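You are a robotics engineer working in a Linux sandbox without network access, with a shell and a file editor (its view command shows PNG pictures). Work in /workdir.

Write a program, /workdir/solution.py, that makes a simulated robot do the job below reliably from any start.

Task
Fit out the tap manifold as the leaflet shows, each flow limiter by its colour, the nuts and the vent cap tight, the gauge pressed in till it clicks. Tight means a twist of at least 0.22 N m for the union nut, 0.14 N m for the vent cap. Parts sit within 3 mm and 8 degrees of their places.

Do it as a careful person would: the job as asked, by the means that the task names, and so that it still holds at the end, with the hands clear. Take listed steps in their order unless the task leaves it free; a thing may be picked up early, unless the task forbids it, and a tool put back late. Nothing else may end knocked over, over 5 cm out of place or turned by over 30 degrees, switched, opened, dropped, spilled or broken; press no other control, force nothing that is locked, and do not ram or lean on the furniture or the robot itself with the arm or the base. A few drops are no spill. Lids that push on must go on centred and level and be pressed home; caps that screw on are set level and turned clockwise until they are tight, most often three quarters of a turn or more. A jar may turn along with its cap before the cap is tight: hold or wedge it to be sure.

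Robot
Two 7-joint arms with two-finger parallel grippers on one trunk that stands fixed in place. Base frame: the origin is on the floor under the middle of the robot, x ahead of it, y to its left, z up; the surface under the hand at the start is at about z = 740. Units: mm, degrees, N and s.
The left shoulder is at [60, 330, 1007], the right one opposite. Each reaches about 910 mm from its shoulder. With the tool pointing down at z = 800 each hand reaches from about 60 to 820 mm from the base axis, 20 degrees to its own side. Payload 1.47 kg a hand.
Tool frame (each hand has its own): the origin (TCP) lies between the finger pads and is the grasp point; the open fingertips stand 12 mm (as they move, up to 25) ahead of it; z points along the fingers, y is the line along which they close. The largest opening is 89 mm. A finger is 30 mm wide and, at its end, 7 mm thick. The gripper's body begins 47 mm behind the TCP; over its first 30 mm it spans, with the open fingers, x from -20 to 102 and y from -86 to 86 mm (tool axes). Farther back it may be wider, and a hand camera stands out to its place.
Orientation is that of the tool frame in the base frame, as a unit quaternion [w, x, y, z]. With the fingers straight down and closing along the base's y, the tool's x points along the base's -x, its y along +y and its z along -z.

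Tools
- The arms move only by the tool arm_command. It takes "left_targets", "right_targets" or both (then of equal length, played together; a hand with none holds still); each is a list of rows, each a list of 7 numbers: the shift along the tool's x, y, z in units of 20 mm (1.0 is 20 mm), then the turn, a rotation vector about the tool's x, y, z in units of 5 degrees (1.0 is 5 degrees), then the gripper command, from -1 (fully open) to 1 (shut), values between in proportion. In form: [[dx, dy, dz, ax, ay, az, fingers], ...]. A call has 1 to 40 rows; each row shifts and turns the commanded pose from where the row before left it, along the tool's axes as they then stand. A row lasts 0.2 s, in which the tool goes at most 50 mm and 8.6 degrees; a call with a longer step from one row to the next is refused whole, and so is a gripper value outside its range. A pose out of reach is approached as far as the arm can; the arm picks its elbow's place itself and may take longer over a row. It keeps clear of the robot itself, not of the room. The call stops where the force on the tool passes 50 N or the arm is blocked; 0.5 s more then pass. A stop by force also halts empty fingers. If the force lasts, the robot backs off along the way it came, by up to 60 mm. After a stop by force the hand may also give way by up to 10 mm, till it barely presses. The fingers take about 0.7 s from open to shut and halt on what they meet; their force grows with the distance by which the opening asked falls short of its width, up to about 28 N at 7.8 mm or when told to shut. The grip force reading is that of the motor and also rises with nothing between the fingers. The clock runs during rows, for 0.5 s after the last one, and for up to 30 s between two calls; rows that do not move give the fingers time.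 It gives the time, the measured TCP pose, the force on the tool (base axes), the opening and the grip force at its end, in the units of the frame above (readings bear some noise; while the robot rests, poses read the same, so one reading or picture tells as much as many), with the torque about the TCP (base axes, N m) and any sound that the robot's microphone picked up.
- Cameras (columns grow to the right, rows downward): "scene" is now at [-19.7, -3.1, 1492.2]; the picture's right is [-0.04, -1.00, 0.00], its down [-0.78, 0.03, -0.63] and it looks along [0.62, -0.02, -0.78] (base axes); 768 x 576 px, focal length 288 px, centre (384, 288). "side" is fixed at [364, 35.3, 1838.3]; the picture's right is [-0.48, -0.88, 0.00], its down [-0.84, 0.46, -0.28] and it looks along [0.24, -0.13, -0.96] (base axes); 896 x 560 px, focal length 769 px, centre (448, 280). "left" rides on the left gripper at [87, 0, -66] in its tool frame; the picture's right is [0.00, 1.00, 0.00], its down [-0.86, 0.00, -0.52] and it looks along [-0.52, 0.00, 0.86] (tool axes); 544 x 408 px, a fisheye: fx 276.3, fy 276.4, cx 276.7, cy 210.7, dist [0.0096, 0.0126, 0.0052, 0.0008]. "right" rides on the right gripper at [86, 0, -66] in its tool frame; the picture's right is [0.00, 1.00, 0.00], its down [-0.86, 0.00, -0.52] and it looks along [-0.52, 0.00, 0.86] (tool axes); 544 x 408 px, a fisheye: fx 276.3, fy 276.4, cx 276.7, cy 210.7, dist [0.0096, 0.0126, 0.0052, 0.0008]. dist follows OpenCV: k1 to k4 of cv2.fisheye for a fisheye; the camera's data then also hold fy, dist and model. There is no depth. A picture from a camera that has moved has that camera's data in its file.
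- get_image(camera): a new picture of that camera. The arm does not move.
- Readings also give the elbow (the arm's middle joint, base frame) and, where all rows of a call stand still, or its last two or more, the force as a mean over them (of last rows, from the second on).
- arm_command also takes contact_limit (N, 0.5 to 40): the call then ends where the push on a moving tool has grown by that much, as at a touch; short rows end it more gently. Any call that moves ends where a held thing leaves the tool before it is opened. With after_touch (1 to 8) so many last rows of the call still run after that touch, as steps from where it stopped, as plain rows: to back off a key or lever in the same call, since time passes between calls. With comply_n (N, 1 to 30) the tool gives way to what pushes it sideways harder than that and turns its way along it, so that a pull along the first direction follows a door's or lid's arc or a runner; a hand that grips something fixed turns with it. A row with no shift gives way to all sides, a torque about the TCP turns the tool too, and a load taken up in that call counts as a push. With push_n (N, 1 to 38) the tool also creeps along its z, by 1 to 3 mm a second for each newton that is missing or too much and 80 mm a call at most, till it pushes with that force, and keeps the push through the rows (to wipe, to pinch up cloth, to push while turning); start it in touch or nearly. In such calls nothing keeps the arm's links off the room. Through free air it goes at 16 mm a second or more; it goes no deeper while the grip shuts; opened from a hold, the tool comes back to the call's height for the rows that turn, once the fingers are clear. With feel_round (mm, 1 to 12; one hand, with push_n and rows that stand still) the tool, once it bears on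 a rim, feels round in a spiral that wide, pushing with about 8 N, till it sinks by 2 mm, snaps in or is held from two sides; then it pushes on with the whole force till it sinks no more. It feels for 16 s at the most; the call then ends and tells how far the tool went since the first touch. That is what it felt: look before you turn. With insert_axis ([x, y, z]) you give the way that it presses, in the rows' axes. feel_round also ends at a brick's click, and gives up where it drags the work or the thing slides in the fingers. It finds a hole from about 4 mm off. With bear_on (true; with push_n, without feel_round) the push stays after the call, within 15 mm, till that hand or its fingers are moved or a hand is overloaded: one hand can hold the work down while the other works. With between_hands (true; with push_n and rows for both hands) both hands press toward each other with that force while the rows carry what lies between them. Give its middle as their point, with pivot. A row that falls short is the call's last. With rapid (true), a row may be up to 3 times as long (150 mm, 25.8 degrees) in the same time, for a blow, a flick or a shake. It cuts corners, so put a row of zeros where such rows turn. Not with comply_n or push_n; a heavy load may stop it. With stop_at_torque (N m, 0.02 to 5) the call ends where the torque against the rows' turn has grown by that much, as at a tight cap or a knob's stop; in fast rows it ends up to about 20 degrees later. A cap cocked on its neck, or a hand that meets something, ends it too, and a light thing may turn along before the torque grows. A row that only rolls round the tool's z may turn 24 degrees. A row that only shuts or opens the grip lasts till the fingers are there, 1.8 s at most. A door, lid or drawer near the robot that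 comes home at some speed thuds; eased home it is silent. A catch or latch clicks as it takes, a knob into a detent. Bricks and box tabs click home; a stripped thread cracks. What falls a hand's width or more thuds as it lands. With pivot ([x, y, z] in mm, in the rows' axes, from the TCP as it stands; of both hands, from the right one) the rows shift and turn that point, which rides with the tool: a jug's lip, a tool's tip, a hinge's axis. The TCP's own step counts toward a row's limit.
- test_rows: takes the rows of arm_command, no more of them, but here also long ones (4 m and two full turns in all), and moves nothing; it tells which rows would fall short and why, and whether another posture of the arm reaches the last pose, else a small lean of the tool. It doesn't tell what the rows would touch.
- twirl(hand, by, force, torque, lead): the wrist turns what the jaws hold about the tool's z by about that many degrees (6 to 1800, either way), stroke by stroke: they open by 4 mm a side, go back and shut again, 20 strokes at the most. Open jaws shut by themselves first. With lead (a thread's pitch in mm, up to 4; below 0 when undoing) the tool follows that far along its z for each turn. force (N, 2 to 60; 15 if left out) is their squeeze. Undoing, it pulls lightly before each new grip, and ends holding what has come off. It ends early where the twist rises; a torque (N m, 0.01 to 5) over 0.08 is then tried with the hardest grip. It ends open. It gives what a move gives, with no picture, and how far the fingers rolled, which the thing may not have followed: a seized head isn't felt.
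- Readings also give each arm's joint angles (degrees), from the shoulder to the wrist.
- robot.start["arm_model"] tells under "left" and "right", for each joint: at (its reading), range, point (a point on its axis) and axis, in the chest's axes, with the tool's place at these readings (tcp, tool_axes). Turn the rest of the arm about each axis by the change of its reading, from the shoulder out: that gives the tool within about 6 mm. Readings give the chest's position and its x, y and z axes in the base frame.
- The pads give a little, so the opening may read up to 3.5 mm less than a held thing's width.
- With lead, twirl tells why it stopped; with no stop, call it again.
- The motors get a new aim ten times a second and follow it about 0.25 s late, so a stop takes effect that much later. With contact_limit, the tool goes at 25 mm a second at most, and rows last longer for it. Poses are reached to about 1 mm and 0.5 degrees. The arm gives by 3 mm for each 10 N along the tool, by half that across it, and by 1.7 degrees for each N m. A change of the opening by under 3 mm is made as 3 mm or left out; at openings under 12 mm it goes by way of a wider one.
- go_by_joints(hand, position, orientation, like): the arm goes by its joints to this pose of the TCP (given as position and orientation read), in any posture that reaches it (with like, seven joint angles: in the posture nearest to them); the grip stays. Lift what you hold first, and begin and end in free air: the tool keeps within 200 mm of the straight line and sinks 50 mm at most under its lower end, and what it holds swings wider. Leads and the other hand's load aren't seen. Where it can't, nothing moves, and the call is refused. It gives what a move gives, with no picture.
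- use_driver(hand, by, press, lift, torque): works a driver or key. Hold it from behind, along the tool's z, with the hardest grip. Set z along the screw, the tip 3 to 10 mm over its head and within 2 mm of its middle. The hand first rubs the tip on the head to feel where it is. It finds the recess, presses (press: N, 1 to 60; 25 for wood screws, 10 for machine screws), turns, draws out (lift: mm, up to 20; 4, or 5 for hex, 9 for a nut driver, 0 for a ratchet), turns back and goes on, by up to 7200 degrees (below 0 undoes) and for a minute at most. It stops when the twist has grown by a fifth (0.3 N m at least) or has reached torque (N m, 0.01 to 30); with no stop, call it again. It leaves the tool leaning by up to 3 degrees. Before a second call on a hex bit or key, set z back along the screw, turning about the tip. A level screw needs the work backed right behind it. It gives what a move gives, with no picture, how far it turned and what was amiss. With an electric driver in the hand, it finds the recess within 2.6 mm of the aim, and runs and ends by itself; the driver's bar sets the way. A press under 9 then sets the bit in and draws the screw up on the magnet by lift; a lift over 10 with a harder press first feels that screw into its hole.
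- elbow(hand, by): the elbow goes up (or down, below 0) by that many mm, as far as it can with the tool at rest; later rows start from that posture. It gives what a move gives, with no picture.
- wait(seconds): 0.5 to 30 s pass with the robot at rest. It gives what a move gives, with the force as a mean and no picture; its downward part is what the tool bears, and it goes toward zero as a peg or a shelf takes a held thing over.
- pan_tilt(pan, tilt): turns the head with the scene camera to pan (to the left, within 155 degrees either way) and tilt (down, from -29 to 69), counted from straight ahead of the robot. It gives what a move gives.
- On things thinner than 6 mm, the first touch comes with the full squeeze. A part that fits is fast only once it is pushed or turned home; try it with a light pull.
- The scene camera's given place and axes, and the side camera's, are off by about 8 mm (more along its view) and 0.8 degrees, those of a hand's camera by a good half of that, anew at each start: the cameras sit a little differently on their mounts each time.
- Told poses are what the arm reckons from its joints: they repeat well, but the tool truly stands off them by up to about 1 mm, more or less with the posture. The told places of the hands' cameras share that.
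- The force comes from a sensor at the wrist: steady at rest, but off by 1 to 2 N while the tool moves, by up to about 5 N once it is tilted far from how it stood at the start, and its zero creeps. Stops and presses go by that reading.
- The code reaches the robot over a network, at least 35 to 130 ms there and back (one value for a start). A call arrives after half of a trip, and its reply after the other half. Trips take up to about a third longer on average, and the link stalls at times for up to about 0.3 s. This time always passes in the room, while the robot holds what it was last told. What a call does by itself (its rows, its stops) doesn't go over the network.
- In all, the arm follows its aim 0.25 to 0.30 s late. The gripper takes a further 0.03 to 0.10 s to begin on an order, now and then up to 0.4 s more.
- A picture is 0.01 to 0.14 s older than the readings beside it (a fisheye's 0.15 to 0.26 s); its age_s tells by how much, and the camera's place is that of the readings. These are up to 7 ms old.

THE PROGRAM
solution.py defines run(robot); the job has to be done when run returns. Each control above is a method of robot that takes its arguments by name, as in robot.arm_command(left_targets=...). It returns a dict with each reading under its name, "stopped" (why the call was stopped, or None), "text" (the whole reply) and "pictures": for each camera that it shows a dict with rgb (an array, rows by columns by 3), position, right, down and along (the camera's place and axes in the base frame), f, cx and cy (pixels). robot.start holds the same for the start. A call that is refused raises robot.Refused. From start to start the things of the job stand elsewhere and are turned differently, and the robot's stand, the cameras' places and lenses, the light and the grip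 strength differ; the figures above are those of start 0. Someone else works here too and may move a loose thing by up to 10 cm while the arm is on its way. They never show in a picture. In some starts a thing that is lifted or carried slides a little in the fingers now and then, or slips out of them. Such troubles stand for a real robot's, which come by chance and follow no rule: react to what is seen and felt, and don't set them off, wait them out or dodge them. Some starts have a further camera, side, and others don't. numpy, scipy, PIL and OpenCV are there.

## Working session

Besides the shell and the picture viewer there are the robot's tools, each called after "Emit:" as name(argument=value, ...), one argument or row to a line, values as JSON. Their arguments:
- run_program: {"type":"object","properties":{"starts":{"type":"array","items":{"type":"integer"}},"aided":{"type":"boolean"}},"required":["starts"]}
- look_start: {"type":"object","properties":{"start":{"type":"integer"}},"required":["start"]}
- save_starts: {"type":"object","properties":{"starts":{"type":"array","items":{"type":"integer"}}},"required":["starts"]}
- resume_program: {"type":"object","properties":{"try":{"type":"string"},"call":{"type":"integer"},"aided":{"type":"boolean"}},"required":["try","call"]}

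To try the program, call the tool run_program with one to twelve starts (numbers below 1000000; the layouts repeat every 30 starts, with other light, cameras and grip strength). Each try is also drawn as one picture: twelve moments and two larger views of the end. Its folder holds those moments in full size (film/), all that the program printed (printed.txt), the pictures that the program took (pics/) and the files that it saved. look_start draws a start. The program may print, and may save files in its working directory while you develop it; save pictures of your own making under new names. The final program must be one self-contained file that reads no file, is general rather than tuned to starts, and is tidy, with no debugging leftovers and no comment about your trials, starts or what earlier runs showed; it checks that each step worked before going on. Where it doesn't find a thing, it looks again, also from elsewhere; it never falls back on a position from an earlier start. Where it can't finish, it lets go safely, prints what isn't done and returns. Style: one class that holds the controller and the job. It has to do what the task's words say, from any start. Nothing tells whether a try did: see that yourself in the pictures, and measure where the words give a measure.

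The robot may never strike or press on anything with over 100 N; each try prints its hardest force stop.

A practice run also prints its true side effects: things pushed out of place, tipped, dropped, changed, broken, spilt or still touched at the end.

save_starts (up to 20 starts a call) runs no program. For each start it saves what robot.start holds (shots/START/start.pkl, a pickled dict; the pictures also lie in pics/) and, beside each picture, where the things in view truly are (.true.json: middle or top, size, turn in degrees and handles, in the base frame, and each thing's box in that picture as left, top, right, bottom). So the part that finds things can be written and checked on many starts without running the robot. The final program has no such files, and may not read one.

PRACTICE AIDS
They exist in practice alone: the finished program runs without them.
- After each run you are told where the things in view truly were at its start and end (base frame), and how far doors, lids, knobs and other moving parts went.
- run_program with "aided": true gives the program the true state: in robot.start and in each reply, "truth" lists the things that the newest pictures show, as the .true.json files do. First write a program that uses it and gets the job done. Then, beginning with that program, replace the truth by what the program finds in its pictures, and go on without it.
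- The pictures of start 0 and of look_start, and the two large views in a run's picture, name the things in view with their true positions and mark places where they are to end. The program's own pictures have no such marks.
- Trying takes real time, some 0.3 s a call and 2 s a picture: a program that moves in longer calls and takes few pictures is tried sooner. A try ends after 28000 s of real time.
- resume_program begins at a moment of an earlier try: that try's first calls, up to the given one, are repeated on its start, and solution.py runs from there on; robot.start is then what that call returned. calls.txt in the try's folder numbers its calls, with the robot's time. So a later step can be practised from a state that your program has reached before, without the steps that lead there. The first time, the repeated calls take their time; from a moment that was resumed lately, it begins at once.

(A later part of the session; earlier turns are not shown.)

```bash
cd /workdir && cat src/b_geometry.py src/c_pictures.py src/g_survey.py
```

```text
    # ---------------------------------------------------------------- geometry

    @staticmethod
    def heading(yaw):
        return np.array([np.cos(np.radians(yaw)), np.sin(np.radians(yaw)), 0.0])

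    @classmethod
    def direction(cls, azimuth, elevation):
        return cls.heading(azimuth) * np.cos(np.radians(elevation)) + UP * np.sin(np.radians(elevation))

    @staticmethod
    def azimuth(vector):
        return np.degrees(np.arctan2(vector[1], vector[0]))

    @staticmethod
    def about_vertical(angle):
        return Rotation.from_euler('z', angle, degrees=True).as_matrix()

    @classmethod
    def attitude(cls, yaw, tilt):
        """Tool axes with the fingers leaning out along yaw by tilt, and the camera on the far side."""
        c, s = np.cos(np.radians(tilt)), np.sin(np.radians(tilt))
        return cls.about_vertical(yaw) @ np.array([[c, 0, s], [0, -1, 0], [s, 0, -c]])

    @staticmethod
    def frame(axis):
        """Axes whose z is this axis, with a level y."""
        side = np.cross(UP, axis) + [0, 1e-9, 0]
        side /= np.linalg.norm(side)
        return np.stack([np.cross(side, axis), side, axis], 1)

    @staticmethod
    def height(kind):
        return KINDS[kind].body[-1][1]

    @staticmethod
    def widest(kind):
        return max(KINDS[kind].body, key=lambda cylinder: cylinder[2])

    @staticmethod
    def foot_height(kind, axis):
        """How high a part's foot is over its lowest point when its axis points that way."""
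        return max(radius * np.hypot(*axis[:2]) - end * axis[2] for *ends, radius in KINDS[kind].body for end in ends)

    def resting(self, kind, place, axis):
        """The foot of a part that rests on the table, or on the manifold's plate, with its middle over the place."""
        floor = TABLE + PLATE_HEIGHT * self.on_manifold(place, 42)
        return np.append((place - axis * self.height(kind) / 2)[:2], floor + self.foot_height(kind, axis))

    @classmethod
    def middle(cls, part):
        return part.foot + part.axis * cls.height(part.kind) / 2

    @staticmethod
    def fingertip(opening):
        """How far the fingertips stand ahead of the TCP: they swing on 55 mm links."""
        return np.sqrt(55 ** 2 - (opening / 2 - 9) ** 2) - 30

    @classmethod
    def gripper_boxes(cls, opening):
        """Fingers, palm, camera, wrist and its motor as boxes (low corner, high corner) in the tool frame."""
        tip, half = cls.fingertip(opening), opening / 2
        finger = [(half, half + 7.5, 12, 0), (half, half + 14, 45, 12),
                  (half - 8, half + 30, 58, 45), (half - 8, half + 50, 100, 58)]
        boxes = [[(-15, min(side * inner, side * outer), tip - back), (15, max(side * inner, side * outer), tip - front)]
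                 for inner, outer, back, front in finger for side in (1, -1)]
        boxes += [[(-24, -55, -155), (30, 55, -47)], [(30, -22, -100), (112, 22, -56)],
                  [(-44, -44, -260), (44, 44, -150)], [(-112, -60, -290), (0, 60, -212)]]
        return np.array(boxes, float)

    @staticmethod
    def circle(radius, count=16):
        angles = np.linspace(0, 2 * np.pi, count, endpoint=False)
        return radius * np.stack([np.cos(angles), np.sin(angles), np.zeros(count)], -1)

    @staticmethod
    def grid(centre, half, step):
        """A level square of points round the centre; rows run along x, columns along y."""
        offsets = np.arange(-round(half / step), round(half / step) + 1) * step
        x, y = np.meshgrid(offsets, offsets, indexing='ij')
        return np.asarray(centre, float) + np.stack([x, y, 0 * x], -1)

    @staticmethod
    def area_grid(height, step):
        x, y = np.meshgrid(np.arange(*AREA[0], step), np.arange(*AREA[1], step), indexing='ij')
        return np.stack([x, y, np.full(x.shape, height)], -1).astype(float)

    @staticmethod
    def apart(a, b):
        """The level distance between points."""
        return np.linalg.norm((np.asarray(a) - np.asarray(b))[..., :2], axis=-1)

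    # ---------------------------------------------------------------- pictures

    def make_view(self, hand, picture):
        """A picture with its brightness and its colour relative to the table's, less what the hand hides."""
        axes = np.stack([picture['right'], picture['down'], picture['along']], 1)
        view = SimpleNamespace(hand=hand, lens=picture, told=(np.array(picture['position'], float), axes), hue=None)
        self.place_camera(view, self.mounts[hand])
        logs = np.log(cv2.GaussianBlur(picture['rgb'].astype(np.float32), (0, 0), 0.7) + 6)
        hidden = np.zeros(logs.shape[:2], np.uint8)
        position, attitude = self.pose(hand)
        fill = np.array(list(itertools.product(np.linspace(0, 1, 5), repeat=3)))
        for low, high in self.gripper_boxes(self.reading[hand + '_opening'])[:-3]:
            points = position + (low + fill * (high - low)) @ attitude.T
            points = points[(points - view.position) @ view.axes[:, 2] > 10]
            cv2.fillConvexPoly(hidden, cv2.convexHull(self.project(view, points).astype(np.int32)), 1)
        rows, columns = np.indices(hidden.shape)
        in_lens = np.hypot(columns - picture['cx'], rows - picture['cy']) < 1.05 * picture['f']
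        view.clear = (in_lens & (cv2.dilate(hidden, np.ones((9, 9), np.uint8)) == 0)).astype(np.uint8)
        colour = np.dstack([logs[..., 0] - logs[..., 1], logs[..., 2] - logs[..., 1], logs.mean(-1)])
        pixels = colour[::4, ::4][view.clear[::4, ::4] > 0]
        greenish = (pixels[:, 0] + pixels[:, 1] < -0.15) & (abs(pixels[:, 0] - pixels[:, 1]) < 0.45)
        colour -= np.median(pixels[greenish] if greenish.any() else pixels, 0)
        view.light = np.ascontiguousarray(colour[..., 2])
        view.chroma = colour[..., :2].astype(np.float16)
        return view

    @staticmethod
    def place_camera(view, mount):
        """Corrects the told place of the camera by the shift, turn and zoom of its mount."""
        position, axes = view.told
        view.position = position + axes @ mount[:3]
        view.axes = axes @ cv2.Rodrigues(np.radians(mount[3:6]))[0]
        view.zoom = 1 + mount[6] / 100

    @staticmethod
    def project(view, points):
        x, y, z = np.moveaxis((np.asarray(points, float) - view.position) @ view.axes, -1, 0)
        off = np.maximum(np.hypot(x, y), 1e-9)
        angle = np.arctan2(off, z)
        scale = view.zoom * angle * np.polyval([*view.lens['dist'][::-1], 1], angle ** 2) / off
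        return np.stack([view.lens['cx'] + view.lens['f'] * x * scale,
                         view.lens['cy'] + view.lens['fy'] * y * scale], -1)

    @staticmethod
    def unproject(view, pixel, height):
        """The point at this height that the pixel shows."""
        x = (pixel[0] - view.lens['cx']) / view.lens['f'] / view.zoom
        y = (pixel[1] - view.lens['cy']) / view.lens['fy'] / view.zoom
        angle = bent = max(np.hypot(x, y), 1e-9)
        for _ in range(6):
            angle = bent / np.polyval([*view.lens['dist'][::-1], 1], angle ** 2)
        ray = view.axes @ [x * np.sin(angle) / bent, y * np.sin(angle) / bent, np.cos(angle)]
        return view.position + ray * (height - view.position[2]) / min(ray[2], -1e-3)

    def sample(self, view, points, *layers):
        """Each layer's values at a two-dimensional array of points."""
        pixels = self.project(view, points).astype(np.float32)
        return [cv2.remap(layer, pixels, None, cv2.INTER_LINEAR) for layer in layers]

    @staticmethod
    def hue(view, name):
        """How far each pixel is of this hue, from 0 to 1; 'any' is all that differs from the table."""
        if view.hue != name:
            red, blue = np.moveaxis(view.chroma, -1, 0).astype(np.float32)
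            strength, direction = np.hypot(red, blue), np.degrees(np.arctan2(blue, red))

            def share(hue):
                middle, spread, full = HUES[hue]
                off = abs((direction - middle + 180) % 360 - 180) / spread
                return np.clip((strength / full - 0.3) / 0.7, 0, 1) * np.clip(2.5 - 2 * off, 0, 1)

            if name == 'any':
                layer = np.maximum((strength - 0.07) / 0.08, (view.light - 0.3) / 0.2)
            elif name == 'grey and brass':
                layer = np.maximum(np.minimum(share('steel'), (0.65 - strength) / 0.15), share('brass'))
            elif name == 'white':
                layer = np.minimum(share('steel'), view.light / 0.2 + 0.25)
            else:
                layer = share(name)
            view.hue, view.layer = name, np.clip(layer, 0, 1).astype(np.float32)
        return view.layer

    def match_outline(self, view, layer, body, foot, axes=np.eye(3), slack=6.0):
        """Fits the outline of a turned body to a layer; gives the score and the foot, or None if out of view."""
        middle = foot + axes[:, 2] * body[-1][1] / 2
        scale = view.lens['f'] / np.linalg.norm(middle - view.position)
        hulls = [self.project(view, foot + np.vstack([self.circle(radius) + z * UP for z in ends]) @ axes.T)
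                 for *ends, radius in body]
        band, reach = int(np.ceil(4 * scale)), int(np.ceil(slack * scale))
        low = np.floor(np.vstack(hulls).min(0)).astype(int) - band - 1
        high = np.ceil(np.vstack(hulls).max(0)).astype(int) + band + 2
        if min(low - reach) < 0 or (high + reach > layer.shape[::-1]).any():
            return None
        inside = np.zeros((high - low)[::-1], np.uint8)
        for hull in hulls:
            cv2.fillConvexPoly(inside, cv2.convexHull(((hull - low) * 16).astype(np.int32)), 1, shift=4)
        if view.clear[low[1]:high[1], low[0]:high[0]][inside > 0].mean() < 0.9:
            return None
        outside = cv2.dilate(inside, cv2.getStructuringElement(cv2.MORPH_ELLIPSE, (2 * band + 1,) * 2)) - inside
        weights = (inside / inside.sum() - outside / outside.sum()).astype(np.float32)
        window = np.s_[low[1] - reach:high[1] + reach, low[0] - reach:high[0] + reach]
        _, score, _, best = cv2.minMaxLoc(cv2.matchTemplate(layer[window] * view.clear[window], weights, cv2.TM_CCORR))
        found = self.unproject(view, self.project(view, middle) + best - reach, middle[2])
        return score, foot + found - middle

    def match_circles(self, view, centre, marks, slack=3.0, layer=None, axes=np.eye(3)):
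        """Fits concentric edges, square to the axes' z, near the centre; gives the score (1 at best) and their centre."""
        step = 0.25
        size = max(radius for radius, _ in marks) + 2
        points = centre + self.grid((0, 0, 0), size + slack, step) @ axes.T
        patch, = self.sample(view, points, view.light if layer is None else layer)
        slopes = [ndimage.gaussian_filter(patch, 0.4 / step, order=order) / step for order in ((1, 0), (0, 1))]
        steepness = np.hypot(np.hypot(*slopes), 0.12)
        offsets = self.grid((0, 0, 0), size, step)
        distance = np.maximum(self.apart(offsets, (0, 0, 0)), step)
        rings = [(np.exp(-((distance - radius) / 0.6) ** 2), sign) for radius, sign in marks]
        weights = sum(sign * ring / ring.sum() for ring, sign in rings) / len(marks)
        scores = sum(cv2.matchTemplate(slope / steepness, (weights * offsets[..., axis] / distance).astype(np.float32),
                                       cv2.TM_CCORR) for axis, slope in enumerate(slopes))
        peak = np.maximum(scores - scores.max() + 0.1 * abs(scores.max()) + 1e-6, 0)
        labels, _ = ndimage.label(peak)
        middle = np.array(ndimage.center_of_mass(peak, labels, labels.flat[scores.argmax()]))
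        return float(scores.max()), centre + axes[:, :2] @ (middle - (len(scores) - 1) / 2) * step

    # ---------------------------------------------------------------- getting to know the place

    def overview(self):
        """Views of the whole work area from above, from other places each time."""
        shift = (0, -35, 20)[self.surveys % 3]
        self.surveys += 1
        views = []
        for hand, side in SIDES.items():
            self.use(hand)
            self.fingers(hand, 20)
            for lane, y in enumerate((400, 240, 80)):
                for x, tilt in ((290, 0), (420, 10), (570, 20), (725, 30))[::(-1) ** lane]:
                    position = np.array([x - abs(shift) * (x > 300), side * (y + shift), TABLE + 180])
                    self.travel(hand, position, self.attitude(self.bearing(hand, position), tilt))
                    views.append(self.see(hand))
        return views

    def missing(self):
        """The kinds of which a part is neither fitted nor known on the table."""
        known = [part.kind for part in self.parts] + sum(self.fitted, [])
        return [kind for kind, spec in KINDS.items() if known.count(kind) < spec.count]

    def wanted(self, part):
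        """Whether this can be a missing part: neither the manifold nor a known part is in its place."""
        middle = self.middle(part)
        return part.kind in self.missing() and not self.on_manifold(middle, 20) and all(
            self.apart(middle, self.middle(other)) > self.widest(other.kind)[2] + 4 for other in self.parts)

    def forget(self, part):
        self.parts = [other for other in self.parts if other is not part]

    def note_scenery(self, views):
        """Notes what else stands on the table; the first views with all parts known are kept to compare with."""
        self.scenery = self.find_scenery(views, self.parts)
        if not self.first_views and not self.missing():
            self.first_views, self.first_places = views, [self.middle(part) for part in self.parts]

    def search(self, least):
        """Looks over the table for the parts that are missing, and closely at what has at least this novelty."""
        views = self.overview()
        self.scenery = self.find_scenery(views, self.parts)
        for kind in self.missing():
            for part in itertools.islice(filter(self.wanted, self.find_strays(views, kind, least)), 5):
                self.examine(part)
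        self.note_scenery(views)

    def get_bearings(self):
        """Finds the manifold and the leaflet, calibrates both hand cameras on the ports, and finds the parts."""
        views = self.overview()
        self.sockets = self.find_manifold(views)
        self.leaflet = None if self.sockets is None else self.find_leaflet(views)
        if self.leaflet is None:
            raise Setback('the manifold and its leaflet were not found')
        for hand in ('right', 'left'):
            self.use(hand)
            ports = sorted(self.sockets[1:5], key=lambda port: -SIDES[hand] * port[1])
            for port, off, tilt, height in ((0, -40, 15, 135), (1, 0, 32, 135), (0, 40, 15, 135),
                                            (0, 0, 5, 200), (2, 0, 28, 200)):
                view = self.look_at(hand, ports[port], self.bearing(hand, ports[port]) + off, tilt, height)
                views += [view] if view else []
            self.calibrate(hand, views)
        self.sockets = np.mean(list(self.own_sockets.values()), 0)
        leaflet = self.find_leaflet(views)
        self.leaflet = self.leaflet if leaflet is None else leaflet
        for part in self.find_parts(views, KINDS):
            if part.score > 0.4 and self.wanted(part) and not self.on_manifold(part.foot, 46):
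                self.parts.append(part)
        self.note_scenery(views)

    def read_leaflet(self):
        """Notes the limiters' colours for the four taps, from step 3 of the leaflet."""
        panel = self.on_leaflet(self.leaflet, 140, 250)
        orders = set(itertools.permutations([colour for colour, count in COLOURS.items() for _ in range(count)]))
        tints = np.zeros((4, len(COLOURS)))
        for distance, hand in itertools.product((210, 170), sorted(SIDES, key=lambda hand: -SIDES[hand] * panel[1])):
            yaw = self.bearing(hand, panel)
            pose = self.camera_pose(hand, panel + distance * (0.67 * UP - 0.74 * self.heading(yaw)), yaw, 58)
            if self.posture(hand, *pose) is not None and self.clearance(self.obstacles(), *pose, 20) > 25:
                self.use(hand)
                self.travel(hand, *pose)
                tints += self.leaflet_tints(self.see(hand))
                self.park(hand)
            ranked = sorted((sum(tap[list(COLOURS).index(colour)] for tap, colour in zip(tints, order)), order)
                            for order in orders)
            if ranked[-1][0] - ranked[-2][0] > 0.15:
                break
        if not tints.any():
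            raise Setback('the leaflet could not be read')
        self.colours = ranked[-1][1]
```

```bash
cd /workdir && cat src/d_finding.py
```

```text
    # ---------------------------------------------------------------- finding things

    def mosaic(self, views, height, step, layer_of, steepest=45):
        """The mean over the views of a layer on a level plane of the work area."""
        points = self.area_grid(height, step)
        total, weight = 0, 1e-3
        for view in views:
            values, clear = self.sample(view, points, layer_of(view), view.clear)
            slant = self.apart(points, view.position) / (view.position[2] - height) / np.tan(np.radians(steepest))
            share = clear * np.clip(1.5 - slant, 0.01, 1)
            total, weight = total + share * values, weight + share
        return points, (total / weight).astype(np.float32)

    @staticmethod
    def blob_filter(image, radius):
        """The mean over a disc less the mean over the band round it."""
        size = int(radius * 1.5) + 2
        distance = np.hypot(*np.mgrid[-size:size + 1, -size:size + 1])
        disc, band = distance <= radius, (distance > radius) & (distance <= size)
        return cv2.filter2D(image, -1, (disc / disc.sum() - band / band.sum()).astype(np.float32))

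    def find_manifold(self, views):
        """The six sockets: a row of four dark bores in brass, with a smaller bore at the gauge's end."""
        step = 2.0
        points, brass = self.mosaic(views, TABLE + SOCKET_HEIGHTS[1], step, lambda view: self.hue(view, 'brass'))
        _, dark = self.mosaic(views, TABLE + SOCKET_HEIGHTS[1], step, lambda view: np.clip(-view.light - 0.4, 0, 1))
        bores = np.maximum(self.blob_filter(dark, PORT_BORE / step) * cv2.blur(brass, (15, 15)), 0)
        bores = np.sqrt(cv2.dilate(bores, np.ones((3, 3), np.uint8)))
        places = (np.arange(6) - 2.5) * SOCKET_PITCH
        best = (0, None, None)
        for yaw in range(0, 180, 2):
            shifts = np.round(np.outer(places[1:5], self.heading(yaw)[:2]) / step).astype(int)
            row = np.mean([np.roll(bores, -shift, (0, 1)) for shift in shifts], 0)
            if row.max() > best[0]:
                best = (row.max(), points.reshape(-1, 3)[row.argmax()], yaw)
        score, centre, yaw = best
        if score < 0.2:
            return None
        heights = np.outer(TABLE + np.array(SOCKET_HEIGHTS), UP)
        rows = [centre * [1, 1, 0] + np.outer(way * places + shift * SOCKET_PITCH, self.heading(yaw)) + heights
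                for way in (1, -1) for shift in (-1, 0, 1)]
        return max(rows, key=lambda sockets: self.match_sockets(views, sockets))

    def match_sockets(self, views, sockets):
        """How well the views show the gauge's bore, the four ports' bores and the vent's brass at these places."""
        total = 0
        for socket, bore in zip(sockets, (GAUGE_BORE, *[PORT_BORE] * 4, None)):
            scores = [self.match_circles(view, socket, [(bore, 1)], 8)[0] if bore else
                      self.sample(view, self.grid(socket, 10, 2), self.hue(view, 'brass'))[0].mean()
                      for view in self.nearest(views, socket, 3)]
            total += np.median(scores or [0])
        return total

    def nearest(self, views, point, count):
        """The views that show the point most nearly from above."""
        seen = [view for view in views if self.sample(view, self.grid(point, 12, 12), view.clear)[0].min() > 0.5]
        return sorted(seen, key=lambda view: self.apart(view.position, point))[:count]

    def on_leaflet(self, leaflet, across, up):
        """Points of the leaflet (x, y and yaw of its foot's middle), to the right of and up from that middle."""
        lean = np.radians(LEAFLET_LEAN)
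        slope = self.heading(leaflet[2]) * np.sin(lean) + UP * np.cos(lean)
        return (np.array([leaflet[0], leaflet[1], TABLE + 4]) + np.multiply.outer(across, self.heading(leaflet[2] - 90))
                + np.multiply.outer(up, slope))

    def find_leaflet(self, views):
        """The leaflet's foot: the near edge of the white sheet behind the manifold."""
        step, half = 3.0, LEAFLET_WIDTH / 2
        middle = self.sockets.mean(0)
        views = [view for view in views if view.position[0] > middle[0] - 20]
        points, white = self.mosaic(views, TABLE + 4, step, lambda view: self.hue(view, 'steel'))
        behind = (points[..., 0] > middle[0] + 40) & (abs(points[..., 1] - middle[1]) < half)
        offsets = self.grid((0, 0, 0), half + 45, step)
        best = (0, None)
        for yaw in np.arange(-30, 30.1, 1.5):
            depth, across = offsets @ self.heading(yaw), abs(offsets @ self.heading(yaw - 90))
            sheet = (depth > 0) & (depth < 12) & (across < half)
            before = (depth < 0) & (depth > -12) & (across < half)
            beside = (depth > 0) & (depth < 12) & (across > half) & (across < half + 25)
            weights = sheet / sheet.sum() - before / before.sum() - 0.2 * beside / beside.sum()
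            scores = cv2.filter2D(white, -1, weights.astype(np.float32), borderType=cv2.BORDER_CONSTANT) * behind
            if scores.max() > best[0]:
                best = (scores.max(), np.append(points.reshape(-1, 3)[scores.argmax(), :2], yaw))
        return best[1] if best[0] > 0.4 else None

    def manifold_axes(self):
        along = (self.sockets[5] - self.sockets[0]) * [1, 1, 0]
        along /= np.linalg.norm(along)
        return np.array([along, np.cross(UP, along)])

    def on_manifold(self, points, half_width):
        along, across = np.moveaxis((points - self.sockets.mean(0)) @ self.manifold_axes().T, -1, 0)
        return (abs(along) < max(212, 165 + half_width)) & (abs(across) < half_width)

    def under_leaflet(self, points, margin=0.0):
        offset = points - self.on_leaflet(self.leaflet, 0, 0)
        return ((offset @ self.heading(self.leaflet[2]) > -margin)
                & (abs(offset @ self.heading(self.leaflet[2] - 90)) < LEAFLET_WIDTH / 2 + margin))

    def match_part(self, view, kind, foot, slack=6.0):
        """Fits an upright part's outline; of the gauge, that of its white dial."""
        if kind == 'gauge':
            return self.match_outline(view, self.hue(view, 'white'), [(41, 42, 20)], foot, slack=slack)
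        return self.match_outline(view, self.hue(view, KINDS[kind].hue), KINDS[kind].body, foot, slack=slack)

    def resting_axes(self, kind, step):
        """The ways in which a part's axis can point when it has come to rest."""
        return [UP, -UP] + [self.direction(azimuth, elevation)
                            for elevation in KINDS[kind].lies for azimuth in range(0, 360, step)]

    def match_resting(self, view, kind, place, axis, slack):
        """Fits the outline of a part that rests near the place with this axis; gives the score and the foot."""
        foot, layer = self.resting(kind, place, axis), self.hue(view, TOPPLED_HUES.get(kind, KINDS[kind].hue))
        return self.match_outline(view, layer, KINDS[kind].body, foot, self.frame(axis), slack) or (0, foot)

    def match_ends(self, views, kind, foot, axis):
        """How much the circles on the part's ends speak for this pose. A lying nut's bores shine; others are dark."""
        spec, evidence = KINDS[kind], 0
        way = -1 if kind == 'nut' and abs(axis[2]) < 0.5 else 1
        ends = (foot, -axis, spec.under), (foot + axis * self.height(kind), axis, spec.marks)
        for view, (centre, outward, marks) in itertools.product(views, ends):
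            sight = view.position - centre
            inner = [(radius, way * sign) for radius, sign in marks if radius < self.widest(kind)[2] - 1]
            if inner and sight @ outward > 0.45 * np.linalg.norm(sight):
                evidence += self.match_circles(view, centre, inner, 2.5, axes=self.frame(axis))[0] - 0.3
        return evidence

    def agree(self, fits):
        """The joint score and place of the best three fits of one part in different views."""
        scores, feet = map(np.array, zip(*sorted(fits, key=lambda fit: -fit[0])[:3]))
        foot = np.average(feet, 0, np.maximum(scores, 0.01))
        return scores.mean() - 0.02 * self.apart(feet, foot).mean() - 0.05 * (3 - len(scores)), foot

    def find_parts(self, views, kinds):
        """All upright parts on the table: blobs of their hue whose outlines fit in several views."""
        step, found = 2.0, []
        for kind in kinds:
            _, top, radius = self.widest(kind)
            points, plane = self.mosaic(views, TABLE + top - 3, step, lambda view: self.hue(view, KINDS[kind].hue))
            blobs = self.blob_filter(plane, radius / step)
            peaks = (blobs > 0.15) & (blobs == ndimage.maximum_filter(blobs, 9))
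            peaks &= ~self.on_manifold(points, 20) & ~self.under_leaflet(points)
            for point in points[peaks]:
                foot = self.resting(kind, point, UP)
                fits = [self.match_part(view, kind, foot) for view in self.nearest(views, point, 4)]
                if any(fits):
                    score, foot = self.agree(list(filter(None, fits)))
                    found.append(SimpleNamespace(kind=kind, foot=foot, axis=UP, score=score))
        parts = []
        for part in sorted(found, key=lambda part: -part.score):
            if part.score > 0.2 and all(self.apart(part.foot, other.foot) > 18 for other in parts):
                parts.append(part)
        return parts

    def likeness(self, views, part):
        """How well the part's outline and the circles on its ends fit the views that are nearest to it."""
        middle = self.middle(part)
        near = self.nearest(views, middle, 3)
        if not near:
            return 0
        score, foot = self.agree([self.match_resting(view, part.kind, middle, part.axis, 5) for view in near])
        return max(score, 0) + 0.15 * max(self.match_ends(near, part.kind, foot, part.axis), 0)

    def novelty(self, views, part):
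        """How much better the part fits these views than the first survey, unless a part stood there then."""
        vacant = all(self.apart(place, self.middle(part)) > 30 for place in self.first_places)
        return self.likeness(views, part) - self.likeness(self.first_views if vacant else [], part)

    def find_strays(self, views, kind, least):
        """Where a missing part may have come to rest, in any way up; the likeliest first."""
        step, radius, found = 2.0, self.widest(kind)[2], self.find_parts(views, [kind])
        hue = TOPPLED_HUES.get(kind, KINDS[kind].hue)
        points, plane = self.mosaic(views, TABLE + radius + 4, step, lambda view: self.hue(view, hue))
        blobs = self.blob_filter(plane, radius / step)
        peaks = (blobs > 0.15) & (blobs == ndimage.maximum_filter(blobs, 9))
        for point in points[peaks & ~self.on_manifold(points, 20) & ~self.under_leaflet(points)]:
            near, guesses = self.nearest(views, point, 3), []
            for axis in self.resting_axes(kind, 30) if near else ():
                score, foot = self.agree([self.match_resting(view, kind, point, axis, 9) for view in near])
                guesses.append(SimpleNamespace(kind=kind, foot=foot, axis=axis, score=score))
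            found += sorted(guesses, key=lambda part: -part.score)[:1]
        found = [part for part in found if part.score > 0.25
                 and all(self.apart(place, self.middle(part)) > 8 for place in self.phantoms)]
        for part in found:
            part.score = self.novelty(views, part)
        return sorted((part for part in found if part.score > least), key=lambda part: -part.score)

    def find_scenery(self, views, parts):
        """Points that fill all else that stands on the table: what no view sees the table through."""
        solid, filled = True, []
        for height in range(6, 90, 7):
            points, share = self.mosaic(views, TABLE + height, 4.0, lambda view: self.hue(view, 'any'))
            solid = solid & (share > 0.93)
            filled.append(solid)
        other = filled[1] & ~self.on_manifold(points, 52) & ~self.under_leaflet(points, 10)
        for part in parts:
            reach = np.hypot(self.widest(part.kind)[2], self.height(part.kind) / 2 * np.hypot(*part.axis[:2]))
            other &= self.apart(points, self.middle(part)) > reach + 6
        layers = [layer & other for layer in filled] + [np.zeros_like(other)]
        shells = [points[layer & ~ndimage.binary_erosion(layer & above)] * [1, 1, 0] + (TABLE + 6 + 7 * level) * UP
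                  for level, (layer, above) in enumerate(zip(layers, layers[1:]))]
        return np.vstack(shells)

    def calibrate(self, hand, views):
        """Fits this hand's camera mount, and the manifold's place, to the port bores in its views."""
        views = [view for view in views if view.hand == hand]
        middle = self.sockets.mean(0) * [1, 1, 0]

        def sockets_of(guess):
            return middle + np.append(guess[7:9], 0) + (self.sockets - middle) @ self.about_vertical(guess[9]).T

        def misses(guess):
            for view in views:
                self.place_camera(view, guess[:7])
            sockets = sockets_of(guess)
            pixels = [self.project(view, sockets[port]) - pixel for view, port, pixel in sightings]
            return np.concatenate([*pixels, guess[:7] / [8, 8, 8, 1.2, 1.2, 1.2, 1]])

        guess = np.append(self.mounts[hand], (0, 0, 0))
        for slack in (14, 4):
            sightings = []
            for view, port in itertools.product(views, range(1, 5)):
                bore = sockets_of(guess)[port]
                if self.nearest([view], bore, 1) and self.apart(view.position, bore) < 0.8 * (view.position - bore)[2]:
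                    score, centre = self.match_circles(view, bore, [(PORT_BORE, 1)], slack)
                    if score > 0.5:
                        sightings.append((view, port, self.project(view, centre)))
            if len(sightings) < 6:
                raise Setback(f'the {hand} camera does not see the ports')
            guess = least_squares(misses, guess, loss='soft_l1', f_scale=0.7).x
            misses(guess)
        self.mounts[hand], self.own_sockets[hand] = guess[:7], sockets_of(guess)

    def leaflet_tints(self, view):
        """How strongly the leaflet draws each colour over each tap; all zero where its key is not seen."""
        step = 0.5
        across, up = np.meshgrid(np.arange(70, 225, step), np.arange(205, 300, step), indexing='ij')
        patch, = self.sample(view, self.on_leaflet(self.leaflet, across, up), view.lens['rgb'])
        logs = np.log(patch.astype(np.float32) + 6)
        logs -= np.median(logs, (0, 1))
        chroma = logs - logs.mean(-1, keepdims=True)
        tints = {'blue': chroma[..., 2] - chroma[..., :2].max(-1), 'orange': chroma[..., 0] - chroma[..., 1:].max(-1),
                 'green': chroma[..., 1] - chroma[..., ::2].max(-1)}

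        def around(colour, place, size, reach):
            layer = ndimage.gaussian_filter(tints[colour], size / step)
            cell = np.subtract(place, (across[0, 0], up[0, 0])) / step
            offsets = np.mgrid[-reach:reach + 0.1:step, -reach:reach + 0.1:step] / step
            return ndimage.map_coordinates(layer, offsets + cell[:, None, None], order=1)

        key = np.min([around(colour, place, 3, 25) for colour, place in LEAFLET_KEY.items()], 0)
        shift = np.array(np.unravel_index(key.argmax(), key.shape)) * step - 25
        return (key.max() > 0.08) * np.array([[around(colour, shift + place, 1.2, 1).mean() for colour in COLOURS]
                                              for place in LEAFLET_TAPS])
```

```bash
cd /workdir && cat src/h_handling.py src/i_righting.py
```

```text
    # ---------------------------------------------------------------- handling a part

    def match_top(self, view, kind, foot, slack):
        """Fits the circles on an upright part's top; gives the score and the foot."""
        spec = KINDS[kind]
        top = self.height(kind) * UP
        score, centre = self.match_circles(view, foot + top, spec.marks, slack,
                                           self.hue(view, 'red') if kind == 'cap' else None)
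        return score, centre - top

    def confirm(self, part, plan):
        """Looks closely at a part and notes where it stands; tells whether it is there."""
        for height in (135, 170):
            view = self.look_at(plan.hand, part.foot + self.height(part.kind) * UP, plan.yaw, min(plan.tilt, 27), height)
            outline = view and self.match_part(view, part.kind, part.foot, slack=12)
            if outline and outline[0] > 0.35:
                score, foot = self.match_top(view, part.kind, outline[1], 3)
                if score > 0.35:
                    part.foot = foot
                    return True
        return False

    def holding(self):
        held = self.held
        return abs(self.reading[held.hand + '_opening'] - held.width) < 2.5

    def held_foot(self):
        position, attitude = self.pose(self.held.hand)
        return position + attitude @ self.held.foot

    def grip(self, hand, part, position, attitude, width, tilt, way=UP):
        """Comes down on the part with open fingers and closes them on it; tilt is the one to set it down with."""
        opening = self.opening[hand]
        self.travel(hand, position + APPROACH * way, attitude)
        self.forget(part)
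        if self.move(hand, position, step=8, contact_limit=5) or self.pose(hand)[0][2] < position[2] + 4:
            self.fingers(hand, 0)
        if abs(self.reading[hand + '_opening'] - width) > 2.5:
            if self.reading[hand + '_opening'] < 2:
                self.phantoms.append(self.middle(part))
            self.fingers(hand, opening)
            self.move(hand, position + APPROACH * way, step=8, contact_limit=8)
            raise Setback(f'the fingers did not get hold of the {part.kind}')
        position, attitude = self.see(hand).tool
        foot, axis = (part.foot - position) @ attitude, part.axis @ attitude
        foot[1] = -axis[1] * self.height(part.kind) / 2
        self.held = SimpleNamespace(hand=hand, kind=part.kind, foot=foot, axis=axis, width=width, tilt=tilt)

    def pick(self, part, plan):
        hand, width = plan.hand, KINDS[part.kind].width
        self.use(hand)
        self.fingers(hand, width + 12)
        if not self.confirm(part, plan):
            self.examine(part)
            raise Setback(f'the {part.kind} is not as it was')
        self.grip(hand, part, *self.grasp_pose(part.kind, part.foot, plan.yaw, plan.tilt), width, plan.tilt)

    def release(self):
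        """Opens the fingers and lifts them clear of the part."""
        held, self.held = self.held, None
        self.fingers(held.hand, held.width + 10)
        self.rise(held.hand, self.height(held.kind) + 5, step=15)

    def carry_pose(self, foot, yaw):
        attitude = self.attitude(yaw, self.held.tilt)
        return foot - attitude @ self.held.foot, attitude

    def lead(self, foot, step=1.2, limit=3.0):
        """Leads the held part's foot gently to a place; tells whether it got there without bearing on anything."""
        hand = self.held.hand
        before = self.force(hand)
        arrived = self.move(hand, foot - self.aim[hand][1] @ self.held.foot, step=step, contact_limit=limit)
        return arrived and (self.force(hand) - before)[2] < 2

    def set_down(self):
        """Puts the held part on a free spot of the table, and looks how it has come to rest."""
        held = self.held
        _, spot, yaw = self.plan_landing(held.hand, held, self.obstacles())
        if spot is None:
            held.tilt = min(held.tilt, 45) - 10
            raise Setback(f'there is no room to set the {held.kind} down')
        axis = self.attitude(yaw, held.tilt) @ held.axis
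        foot = self.resting(held.kind, spot, axis)
        self.travel(held.hand, *self.carry_pose(foot + 15 * UP, yaw))
        self.lead(foot - 2 * UP, step=1.5)
        self.release()
        self.examine(SimpleNamespace(kind=held.kind, foot=foot, axis=axis))

    def relay(self, part):
        """Moves an upright part to where there is room and both hands reach it."""
        plan = self.plan_carry(part)
        if plan.cost == np.inf:
            return self.turn_over(part)
        self.pick(part, plan)
        self.set_down()

    def get_clear(self, setback):
        """Lifts the hands straight out of the work, after opening the fingers unless they still carry a part."""
        print('Setback:', setback)
        self.rest()
        if self.held is not None:
            self.held.width = self.reading[self.held.hand + '_opening']
            if self.held.width < 4:
                self.held = None
        try:
            for hand in sorted(set(SIDES) - self.parked):
                if self.held is None:
                    self.fingers(hand, min(self.reading[hand + '_opening'] + 14, FULL_OPENING))
                if self.held is None and self.aim[hand][0][2] > TABLE + 190:
                    self.unwind(hand)
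                elif not self.rise(hand, 60, step=10, contact_limit=8) and self.held is not None and self.reading['stopped']:
                    self.release()
        except Setback as again:
            self.get_clear(again)

    def aim_at(self, socket, plan):
        """Looks at the socket past the held part; gives the point to lead the part to, at the socket's top."""
        fit, below = FITS[self.held.kind], self.fitted[socket]
        top = self.own_sockets[plan.hand][socket]
        marks, height = fit.guide or (None, 0)
        view = self.look_at(plan.hand, top + height * UP, plan.goal_yaw, plan.tilt)
        if view is None:
            raise Setback('the socket cannot be looked at')
        if marks is None:
            return top
        score, centre = self.match_circles(view, top + height * UP, marks, 3.5)
        if score < 0.35:
            if below and not self.sits(below[-1], socket, plan):
                raise Setback(f'the {below.pop()} has left its place')
            raise Setback(f'the place for the {self.held.kind} does not look right')
        return centre - height * UP

    def enter(self, target, yaw):
        """Leads the held part into or onto its place, feeling round where it bears on a rim; gives that place."""
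        hand, fit, turn = self.held.hand, FITS[self.held.kind], self.about_vertical(yaw)
        target = target + turn @ self.drift[hand]
        self.travel(hand, *self.carry_pose(target + (fit.entry + 14) * UP, yaw))
        for offset in ENTRY_OFFSETS:
            aim = target + turn @ offset
            self.move(hand, self.carry_pose(aim + (fit.entry + 3) * UP, yaw)[0], step=8, contact_limit=4)
            if not self.lead(aim + fit.led * UP) and self.held_foot()[2] > target[2] + fit.led + 1:
                self.play(hand, [STILL] * 2, push_n=5, feel_round=4, insert_axis=(-UP @ self.aim[hand][1]).tolist())
                self.aim[hand] = self.pose(hand)
                aim = self.held_foot()
            foot = self.held_foot()
            if foot[2] < target[2] + fit.led + 2:
                self.drift[hand] += np.clip(0.4 * (aim - target) @ turn, -0.5, 0.5) * [1, 1, 0]
                return np.append(foot[:2], target[2])
            self.rise(hand, max(target[2] + fit.entry + 3 - foot[2], 3), step=3)
        raise Setback(f'the {self.held.kind} did not go in')

    # ---------------------------------------------------------------- righting a toppled part

    def turning_holds(self, kind, axis, width, attitudes):
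        """Where a part's foot can lie in the tool frame, with the fingers off the table in all attitudes.

        The axis is given in tool axes. Yields how deeply the pads cover the part, the foot, and the side:
        0 for the best hold, 1 or -1 for one that keeps the fingers short of what is beyond or before the part."""
        bottom, top, _ = self.widest(kind)
        floor, tip = 0, self.fingertip(width)
        if (attitudes[0] @ axis)[2] > 0.9:
            floor, top, _ = KINDS[kind].body[-1]
            bottom = top - 16
        x, z = np.meshgrid(np.arange(-25, 25.1, 0.5), np.arange(tip - 25, tip + 5, 0.5))
        middles = np.stack([x, 0 * x, z], -1).reshape(-1, 3)
        feet = middles - axis * (bottom + top) / 2
        line = feet[:, None] + np.linspace(bottom, top, 9)[:, None] * axis
        cover = np.clip(np.minimum(15 - abs(line[..., 0]), tip - line[..., 2]), 0, 6).mean(1)
        cover -= 0.01 * np.linalg.norm(middles - [0, 0, tip - 8], axis=1)
        for attitude in attitudes:
            up = UP @ attitude
            gap = tip * up[2] - 15 * abs(up[0]) - feet @ up + self.foot_height(kind, attitude @ axis) - floor
            cover -= 10 * np.maximum(2 - gap, 0)
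        ahead = middles @ np.cross(UP @ attitudes[0], (0, 1, 0))
        for side in (0, 1, -1):
            best = np.argmax(np.where(cover > 2.4, side * ahead, -99) if side else cover)
            if cover[best] > (2.4 if side else 1.5):
                yield cover[best], feet[best], side

    def ways_to_turn(self, part, goal):
        """Grasps of the part, each with the tilt of the tool that then brings its axis to the goal's elevation.

        With no goal the part is only carried, and may be held by its ends."""
        spec = KINDS[part.kind]
        across = spec.width if part.axis[2] > 0.9 else max(spec.width, 2 * self.widest(part.kind)[2] - 1)
        for off, tilt in itertools.product(range(0, 360, 30 if abs(part.axis[2]) > 0.9 else 90), TURNING_TILTS):
            yaw = self.azimuth(part.axis) + off
            lean = np.degrees(np.arctan2(part.axis[2], part.axis @ self.heading(yaw)))
            wanted = tilt if goal is None else tilt + (goal - lean + 180) % 360 - 180
            end = np.clip(wanted, TURNING_TILTS[0], TURNING_TILTS[-1])
            attitude = self.attitude(yaw, tilt)
            axis = part.axis @ attitude
            endwise = goal is None and abs(axis[1]) > 0.9
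            if (endwise or abs(axis[1]) < 0.1) and abs(wanted - end) <= (spec.settles if goal == 90 else 15):
                width = self.height(part.kind) if endwise else across
                for cover, foot, side in self.turning_holds(part.kind, axis, width, (attitude, self.attitude(yaw, end))):
                    yield SimpleNamespace(kind=part.kind, foot=foot, axis=axis, width=width, tilt=end, attitude=attitude,
                                          position=part.foot - attitude @ foot, way=UP - side * self.heading(yaw),
                                          cost=6 - cover + ((wanted - end) / 12) ** 2 + 3 * abs(side))

    def plan_turn(self, part):
        """The hand and the grasp that bring a part upright, or else nearer to that, or else to more room."""
        elevation = np.degrees(np.arcsin(part.axis[2]))
        goals = {90: 0, **{goal: 5 for goal in KINDS[part.kind].lies if goal > elevation + 10}, None: 20}
        grasps = [(cost + grasp.cost, grasp) for goal, cost in goals.items() for grasp in self.ways_to_turn(part, goal)]
        cloud, best = self.obstacles(but=part), (np.inf, None, None)
        for (cost, grasp), hand in itertools.product(sorted(grasps, key=lambda option: option[0]), SIDES):
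            if cost < best[0]:
                cost += self.awkwardness(hand, cloud, grasp.position, grasp.attitude, grasp.width + 10, grasp.way)
            if cost < best[0]:
                cost += self.plan_landing(hand, grasp, cloud)[0]
                best = min(best, (cost, hand, grasp), key=lambda option: option[0])
        return best[1:]

    def turn_over(self, part):
        """Takes a part that is toppled or hemmed in, tilts the hand as needed and sets the part down in the open."""
        hand, grasp = self.plan_turn(part)
        if grasp is None:
            return self.make_room(part)
        self.use(hand)
        self.fingers(hand, grasp.width + 10)
        self.grip(hand, part, grasp.position, grasp.attitude, grasp.width, grasp.tilt, grasp.way)
        lifted = self.move(hand, grasp.position + 10 * grasp.way, step=2, contact_limit=10)
        if not lifted:
            self.held = None
            self.fingers(hand, grasp.width + 10)
        self.move(hand, grasp.position + APPROACH * grasp.way, step=8)
        if not lifted:
            self.phantoms.append(self.middle(part))
            raise Setback(f'what looked like a {part.kind} does not lift')
        self.set_down()

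    def ways_to_push(self, part, cloud):
        """The level shifts that take a part clear of what it lies against, each with a cost; the cheapest first."""
        middle, ways = self.middle(part), []
        low = cloud[(cloud[:, 2] > self.outside(part)[:, 2].min() + 2) & (cloud[:, 2] < TABLE + 45)]
        for shift in map(self.heading, range(0, 360, 20)):
            rooms = [self.apart(low, middle + step * shift).min(initial=70) for step in np.linspace(0, PUSH, 7)]
            if min(rooms) > min(rooms[0], self.widest(part.kind)[2] + 5) - 2:
                ways.append((self.apart(middle + PUSH * shift, WORK_SPOT) / 25 - rooms[-1] / 10, shift))
        return sorted(ways, key=lambda way: way[0])

    def plan_push(self, part):
        """The hand, its attitude, and the start and end of a push with the shut fingertips."""
        middle, skin, cloud = self.middle(part), self.outside(part), self.obstacles(but=part)
        cloud = cloud[self.apart(cloud, middle) < 400]
        best = (np.inf, None, None, None, None)
        for (cost, shift), hand in itertools.product(self.ways_to_push(part, cloud), SIDES):
            for off, lean, roll in itertools.product(range(-90, 91, 30), (15, 30, 45), range(-90, 91, 45)):
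                if cost + (abs(off) + abs(roll)) / 90 < best[0] - 2:
                    attitude = self.attitude(self.bearing(hand, middle) + off, lean) @ self.about_vertical(roll)
                    tip = np.append(middle[:2], skin[:, 2].min() + 4 + abs(attitude[2, :2]) @ [15, 7.5])
                    end = tip - self.fingertip(0) * attitude[:, 2] + (PUSH - 20) * shift
                    start = end - PUSH * shift
                    while self.clearance(skin, start, attitude, 0) < 3:
                        start = start - 3 * shift
                    if self.clearance(cloud, (start + end) / 2, attitude, 0) > 0:
                        total = cost + sum(self.awkwardness(hand, cloud, place, attitude, 0) for place in (start, end)) / 2
                        best = min(best, (total, hand, attitude, start, end), key=lambda option: option[0])
        return best[1:]

    def make_room(self, part):
        """For a part that no grasp gets at: moves an upright neighbour away, or else pushes the part into the open."""
        for other in sorted(self.parts, key=lambda other: self.apart(other.foot, self.middle(part))):
            if (other is not part and other.axis[2] > 0.9 and self.apart(other.foot, self.middle(part)) < 70
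                    and self.plan_carry(other).cost < np.inf):
                return self.relay(other)
        hand, attitude, start, end = self.plan_push(part)
        if hand is None:
            raise Setback(f'no hand gets at the {part.kind}')
        self.use(hand)
        self.fingers(hand, 0)
        self.travel(hand, start + 45 * UP, attitude)
        if self.move(hand, start, step=8, contact_limit=5) or self.pose(hand)[0][2] < start[2] + 5:
            self.move(hand, np.append(end[:2], self.aim[hand][0][2]), step=3, contact_limit=6)
            part.foot = part.foot + (self.aim[hand][0] - start) * [1, 1, 0]
        self.rise(hand, 45, step=15)
        self.examine(part)

    def look_from(self, point, azimuth, elevations):
        """A view of the point from that side, at the first elevation that a hand gets to; None if there is none."""
        cloud = self.obstacles()
        for elevation in elevations:
            direction, options = self.direction(azimuth, elevation), []
            for hand, (off, tilt) in itertools.product(SIDES, LOOKING_ATTITUDES):
                yaw = self.bearing(hand, point) + off
                back, aside, _ = np.degrees(np.arcsin(direction @ self.attitude(yaw, tilt)))
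                if not (-5 < back < 50 and abs(aside) < (33 if back < 30 else 11)):
                    continue
                for distance in range(140, 241, 20):
                    position, attitude = self.camera_pose(hand, point + distance * direction, yaw, tilt)
                    if position[2] > TABLE + 55 and self.clearance(cloud, position, attitude, FULL_OPENING) > 12:
                        cost = (self.awkwardness(hand, cloud, position, attitude, FULL_OPENING) + distance / 30
                                + 2 * (hand in self.parked) + abs(off) / 120 + np.hypot(back - 25, aside) / 20)
                        options.append((cost, hand, position, attitude))
                        break
            cost, hand, *pose = min(options, key=lambda option: option[0], default=(np.inf, None))
            if cost < np.inf:
                self.use(hand)
                self.fingers(hand, FULL_OPENING)
                self.travel(hand, *pose)
                return self.see(hand)
        return None

    def examine(self, part):
        """Looks at a part from above and from three sides, and notes how it rests; forgets it if it is not there."""
        kind, place = part.kind, self.middle(part)
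        self.forget(part)
        above = self.look_from(place, 180, (89, 78, 66))
        fits = [(*self.match_resting(above, kind, place, axis, 15), axis) for axis in self.resting_axes(kind, 10) if above]
        score, part.foot, part.axis = max(fits, key=lambda fit: fit[0], default=(0, part.foot, part.axis))
        if score < 0.4 or not self.wanted(part):
            return
        views = [self.look_from(self.middle(part), self.azimuth(part.axis) + off, (45, 56)) for off in (0, 90, 180)]
        views = list(filter(None, views))

        def merit(fit):
            score, foot, axis = fit
            middle = foot + axis * self.height(kind) / 2
            outlines = sum(self.match_resting(view, kind, middle, axis, 3)[0] for view in views)
            return score + outlines / 6 + 0.7 * self.match_ends([above, *views], kind, foot, axis)

        _, part.foot, part.axis = max((fit for fit in fits if fit[0] > score - 0.25), key=merit)
        self.parts.append(part)
```

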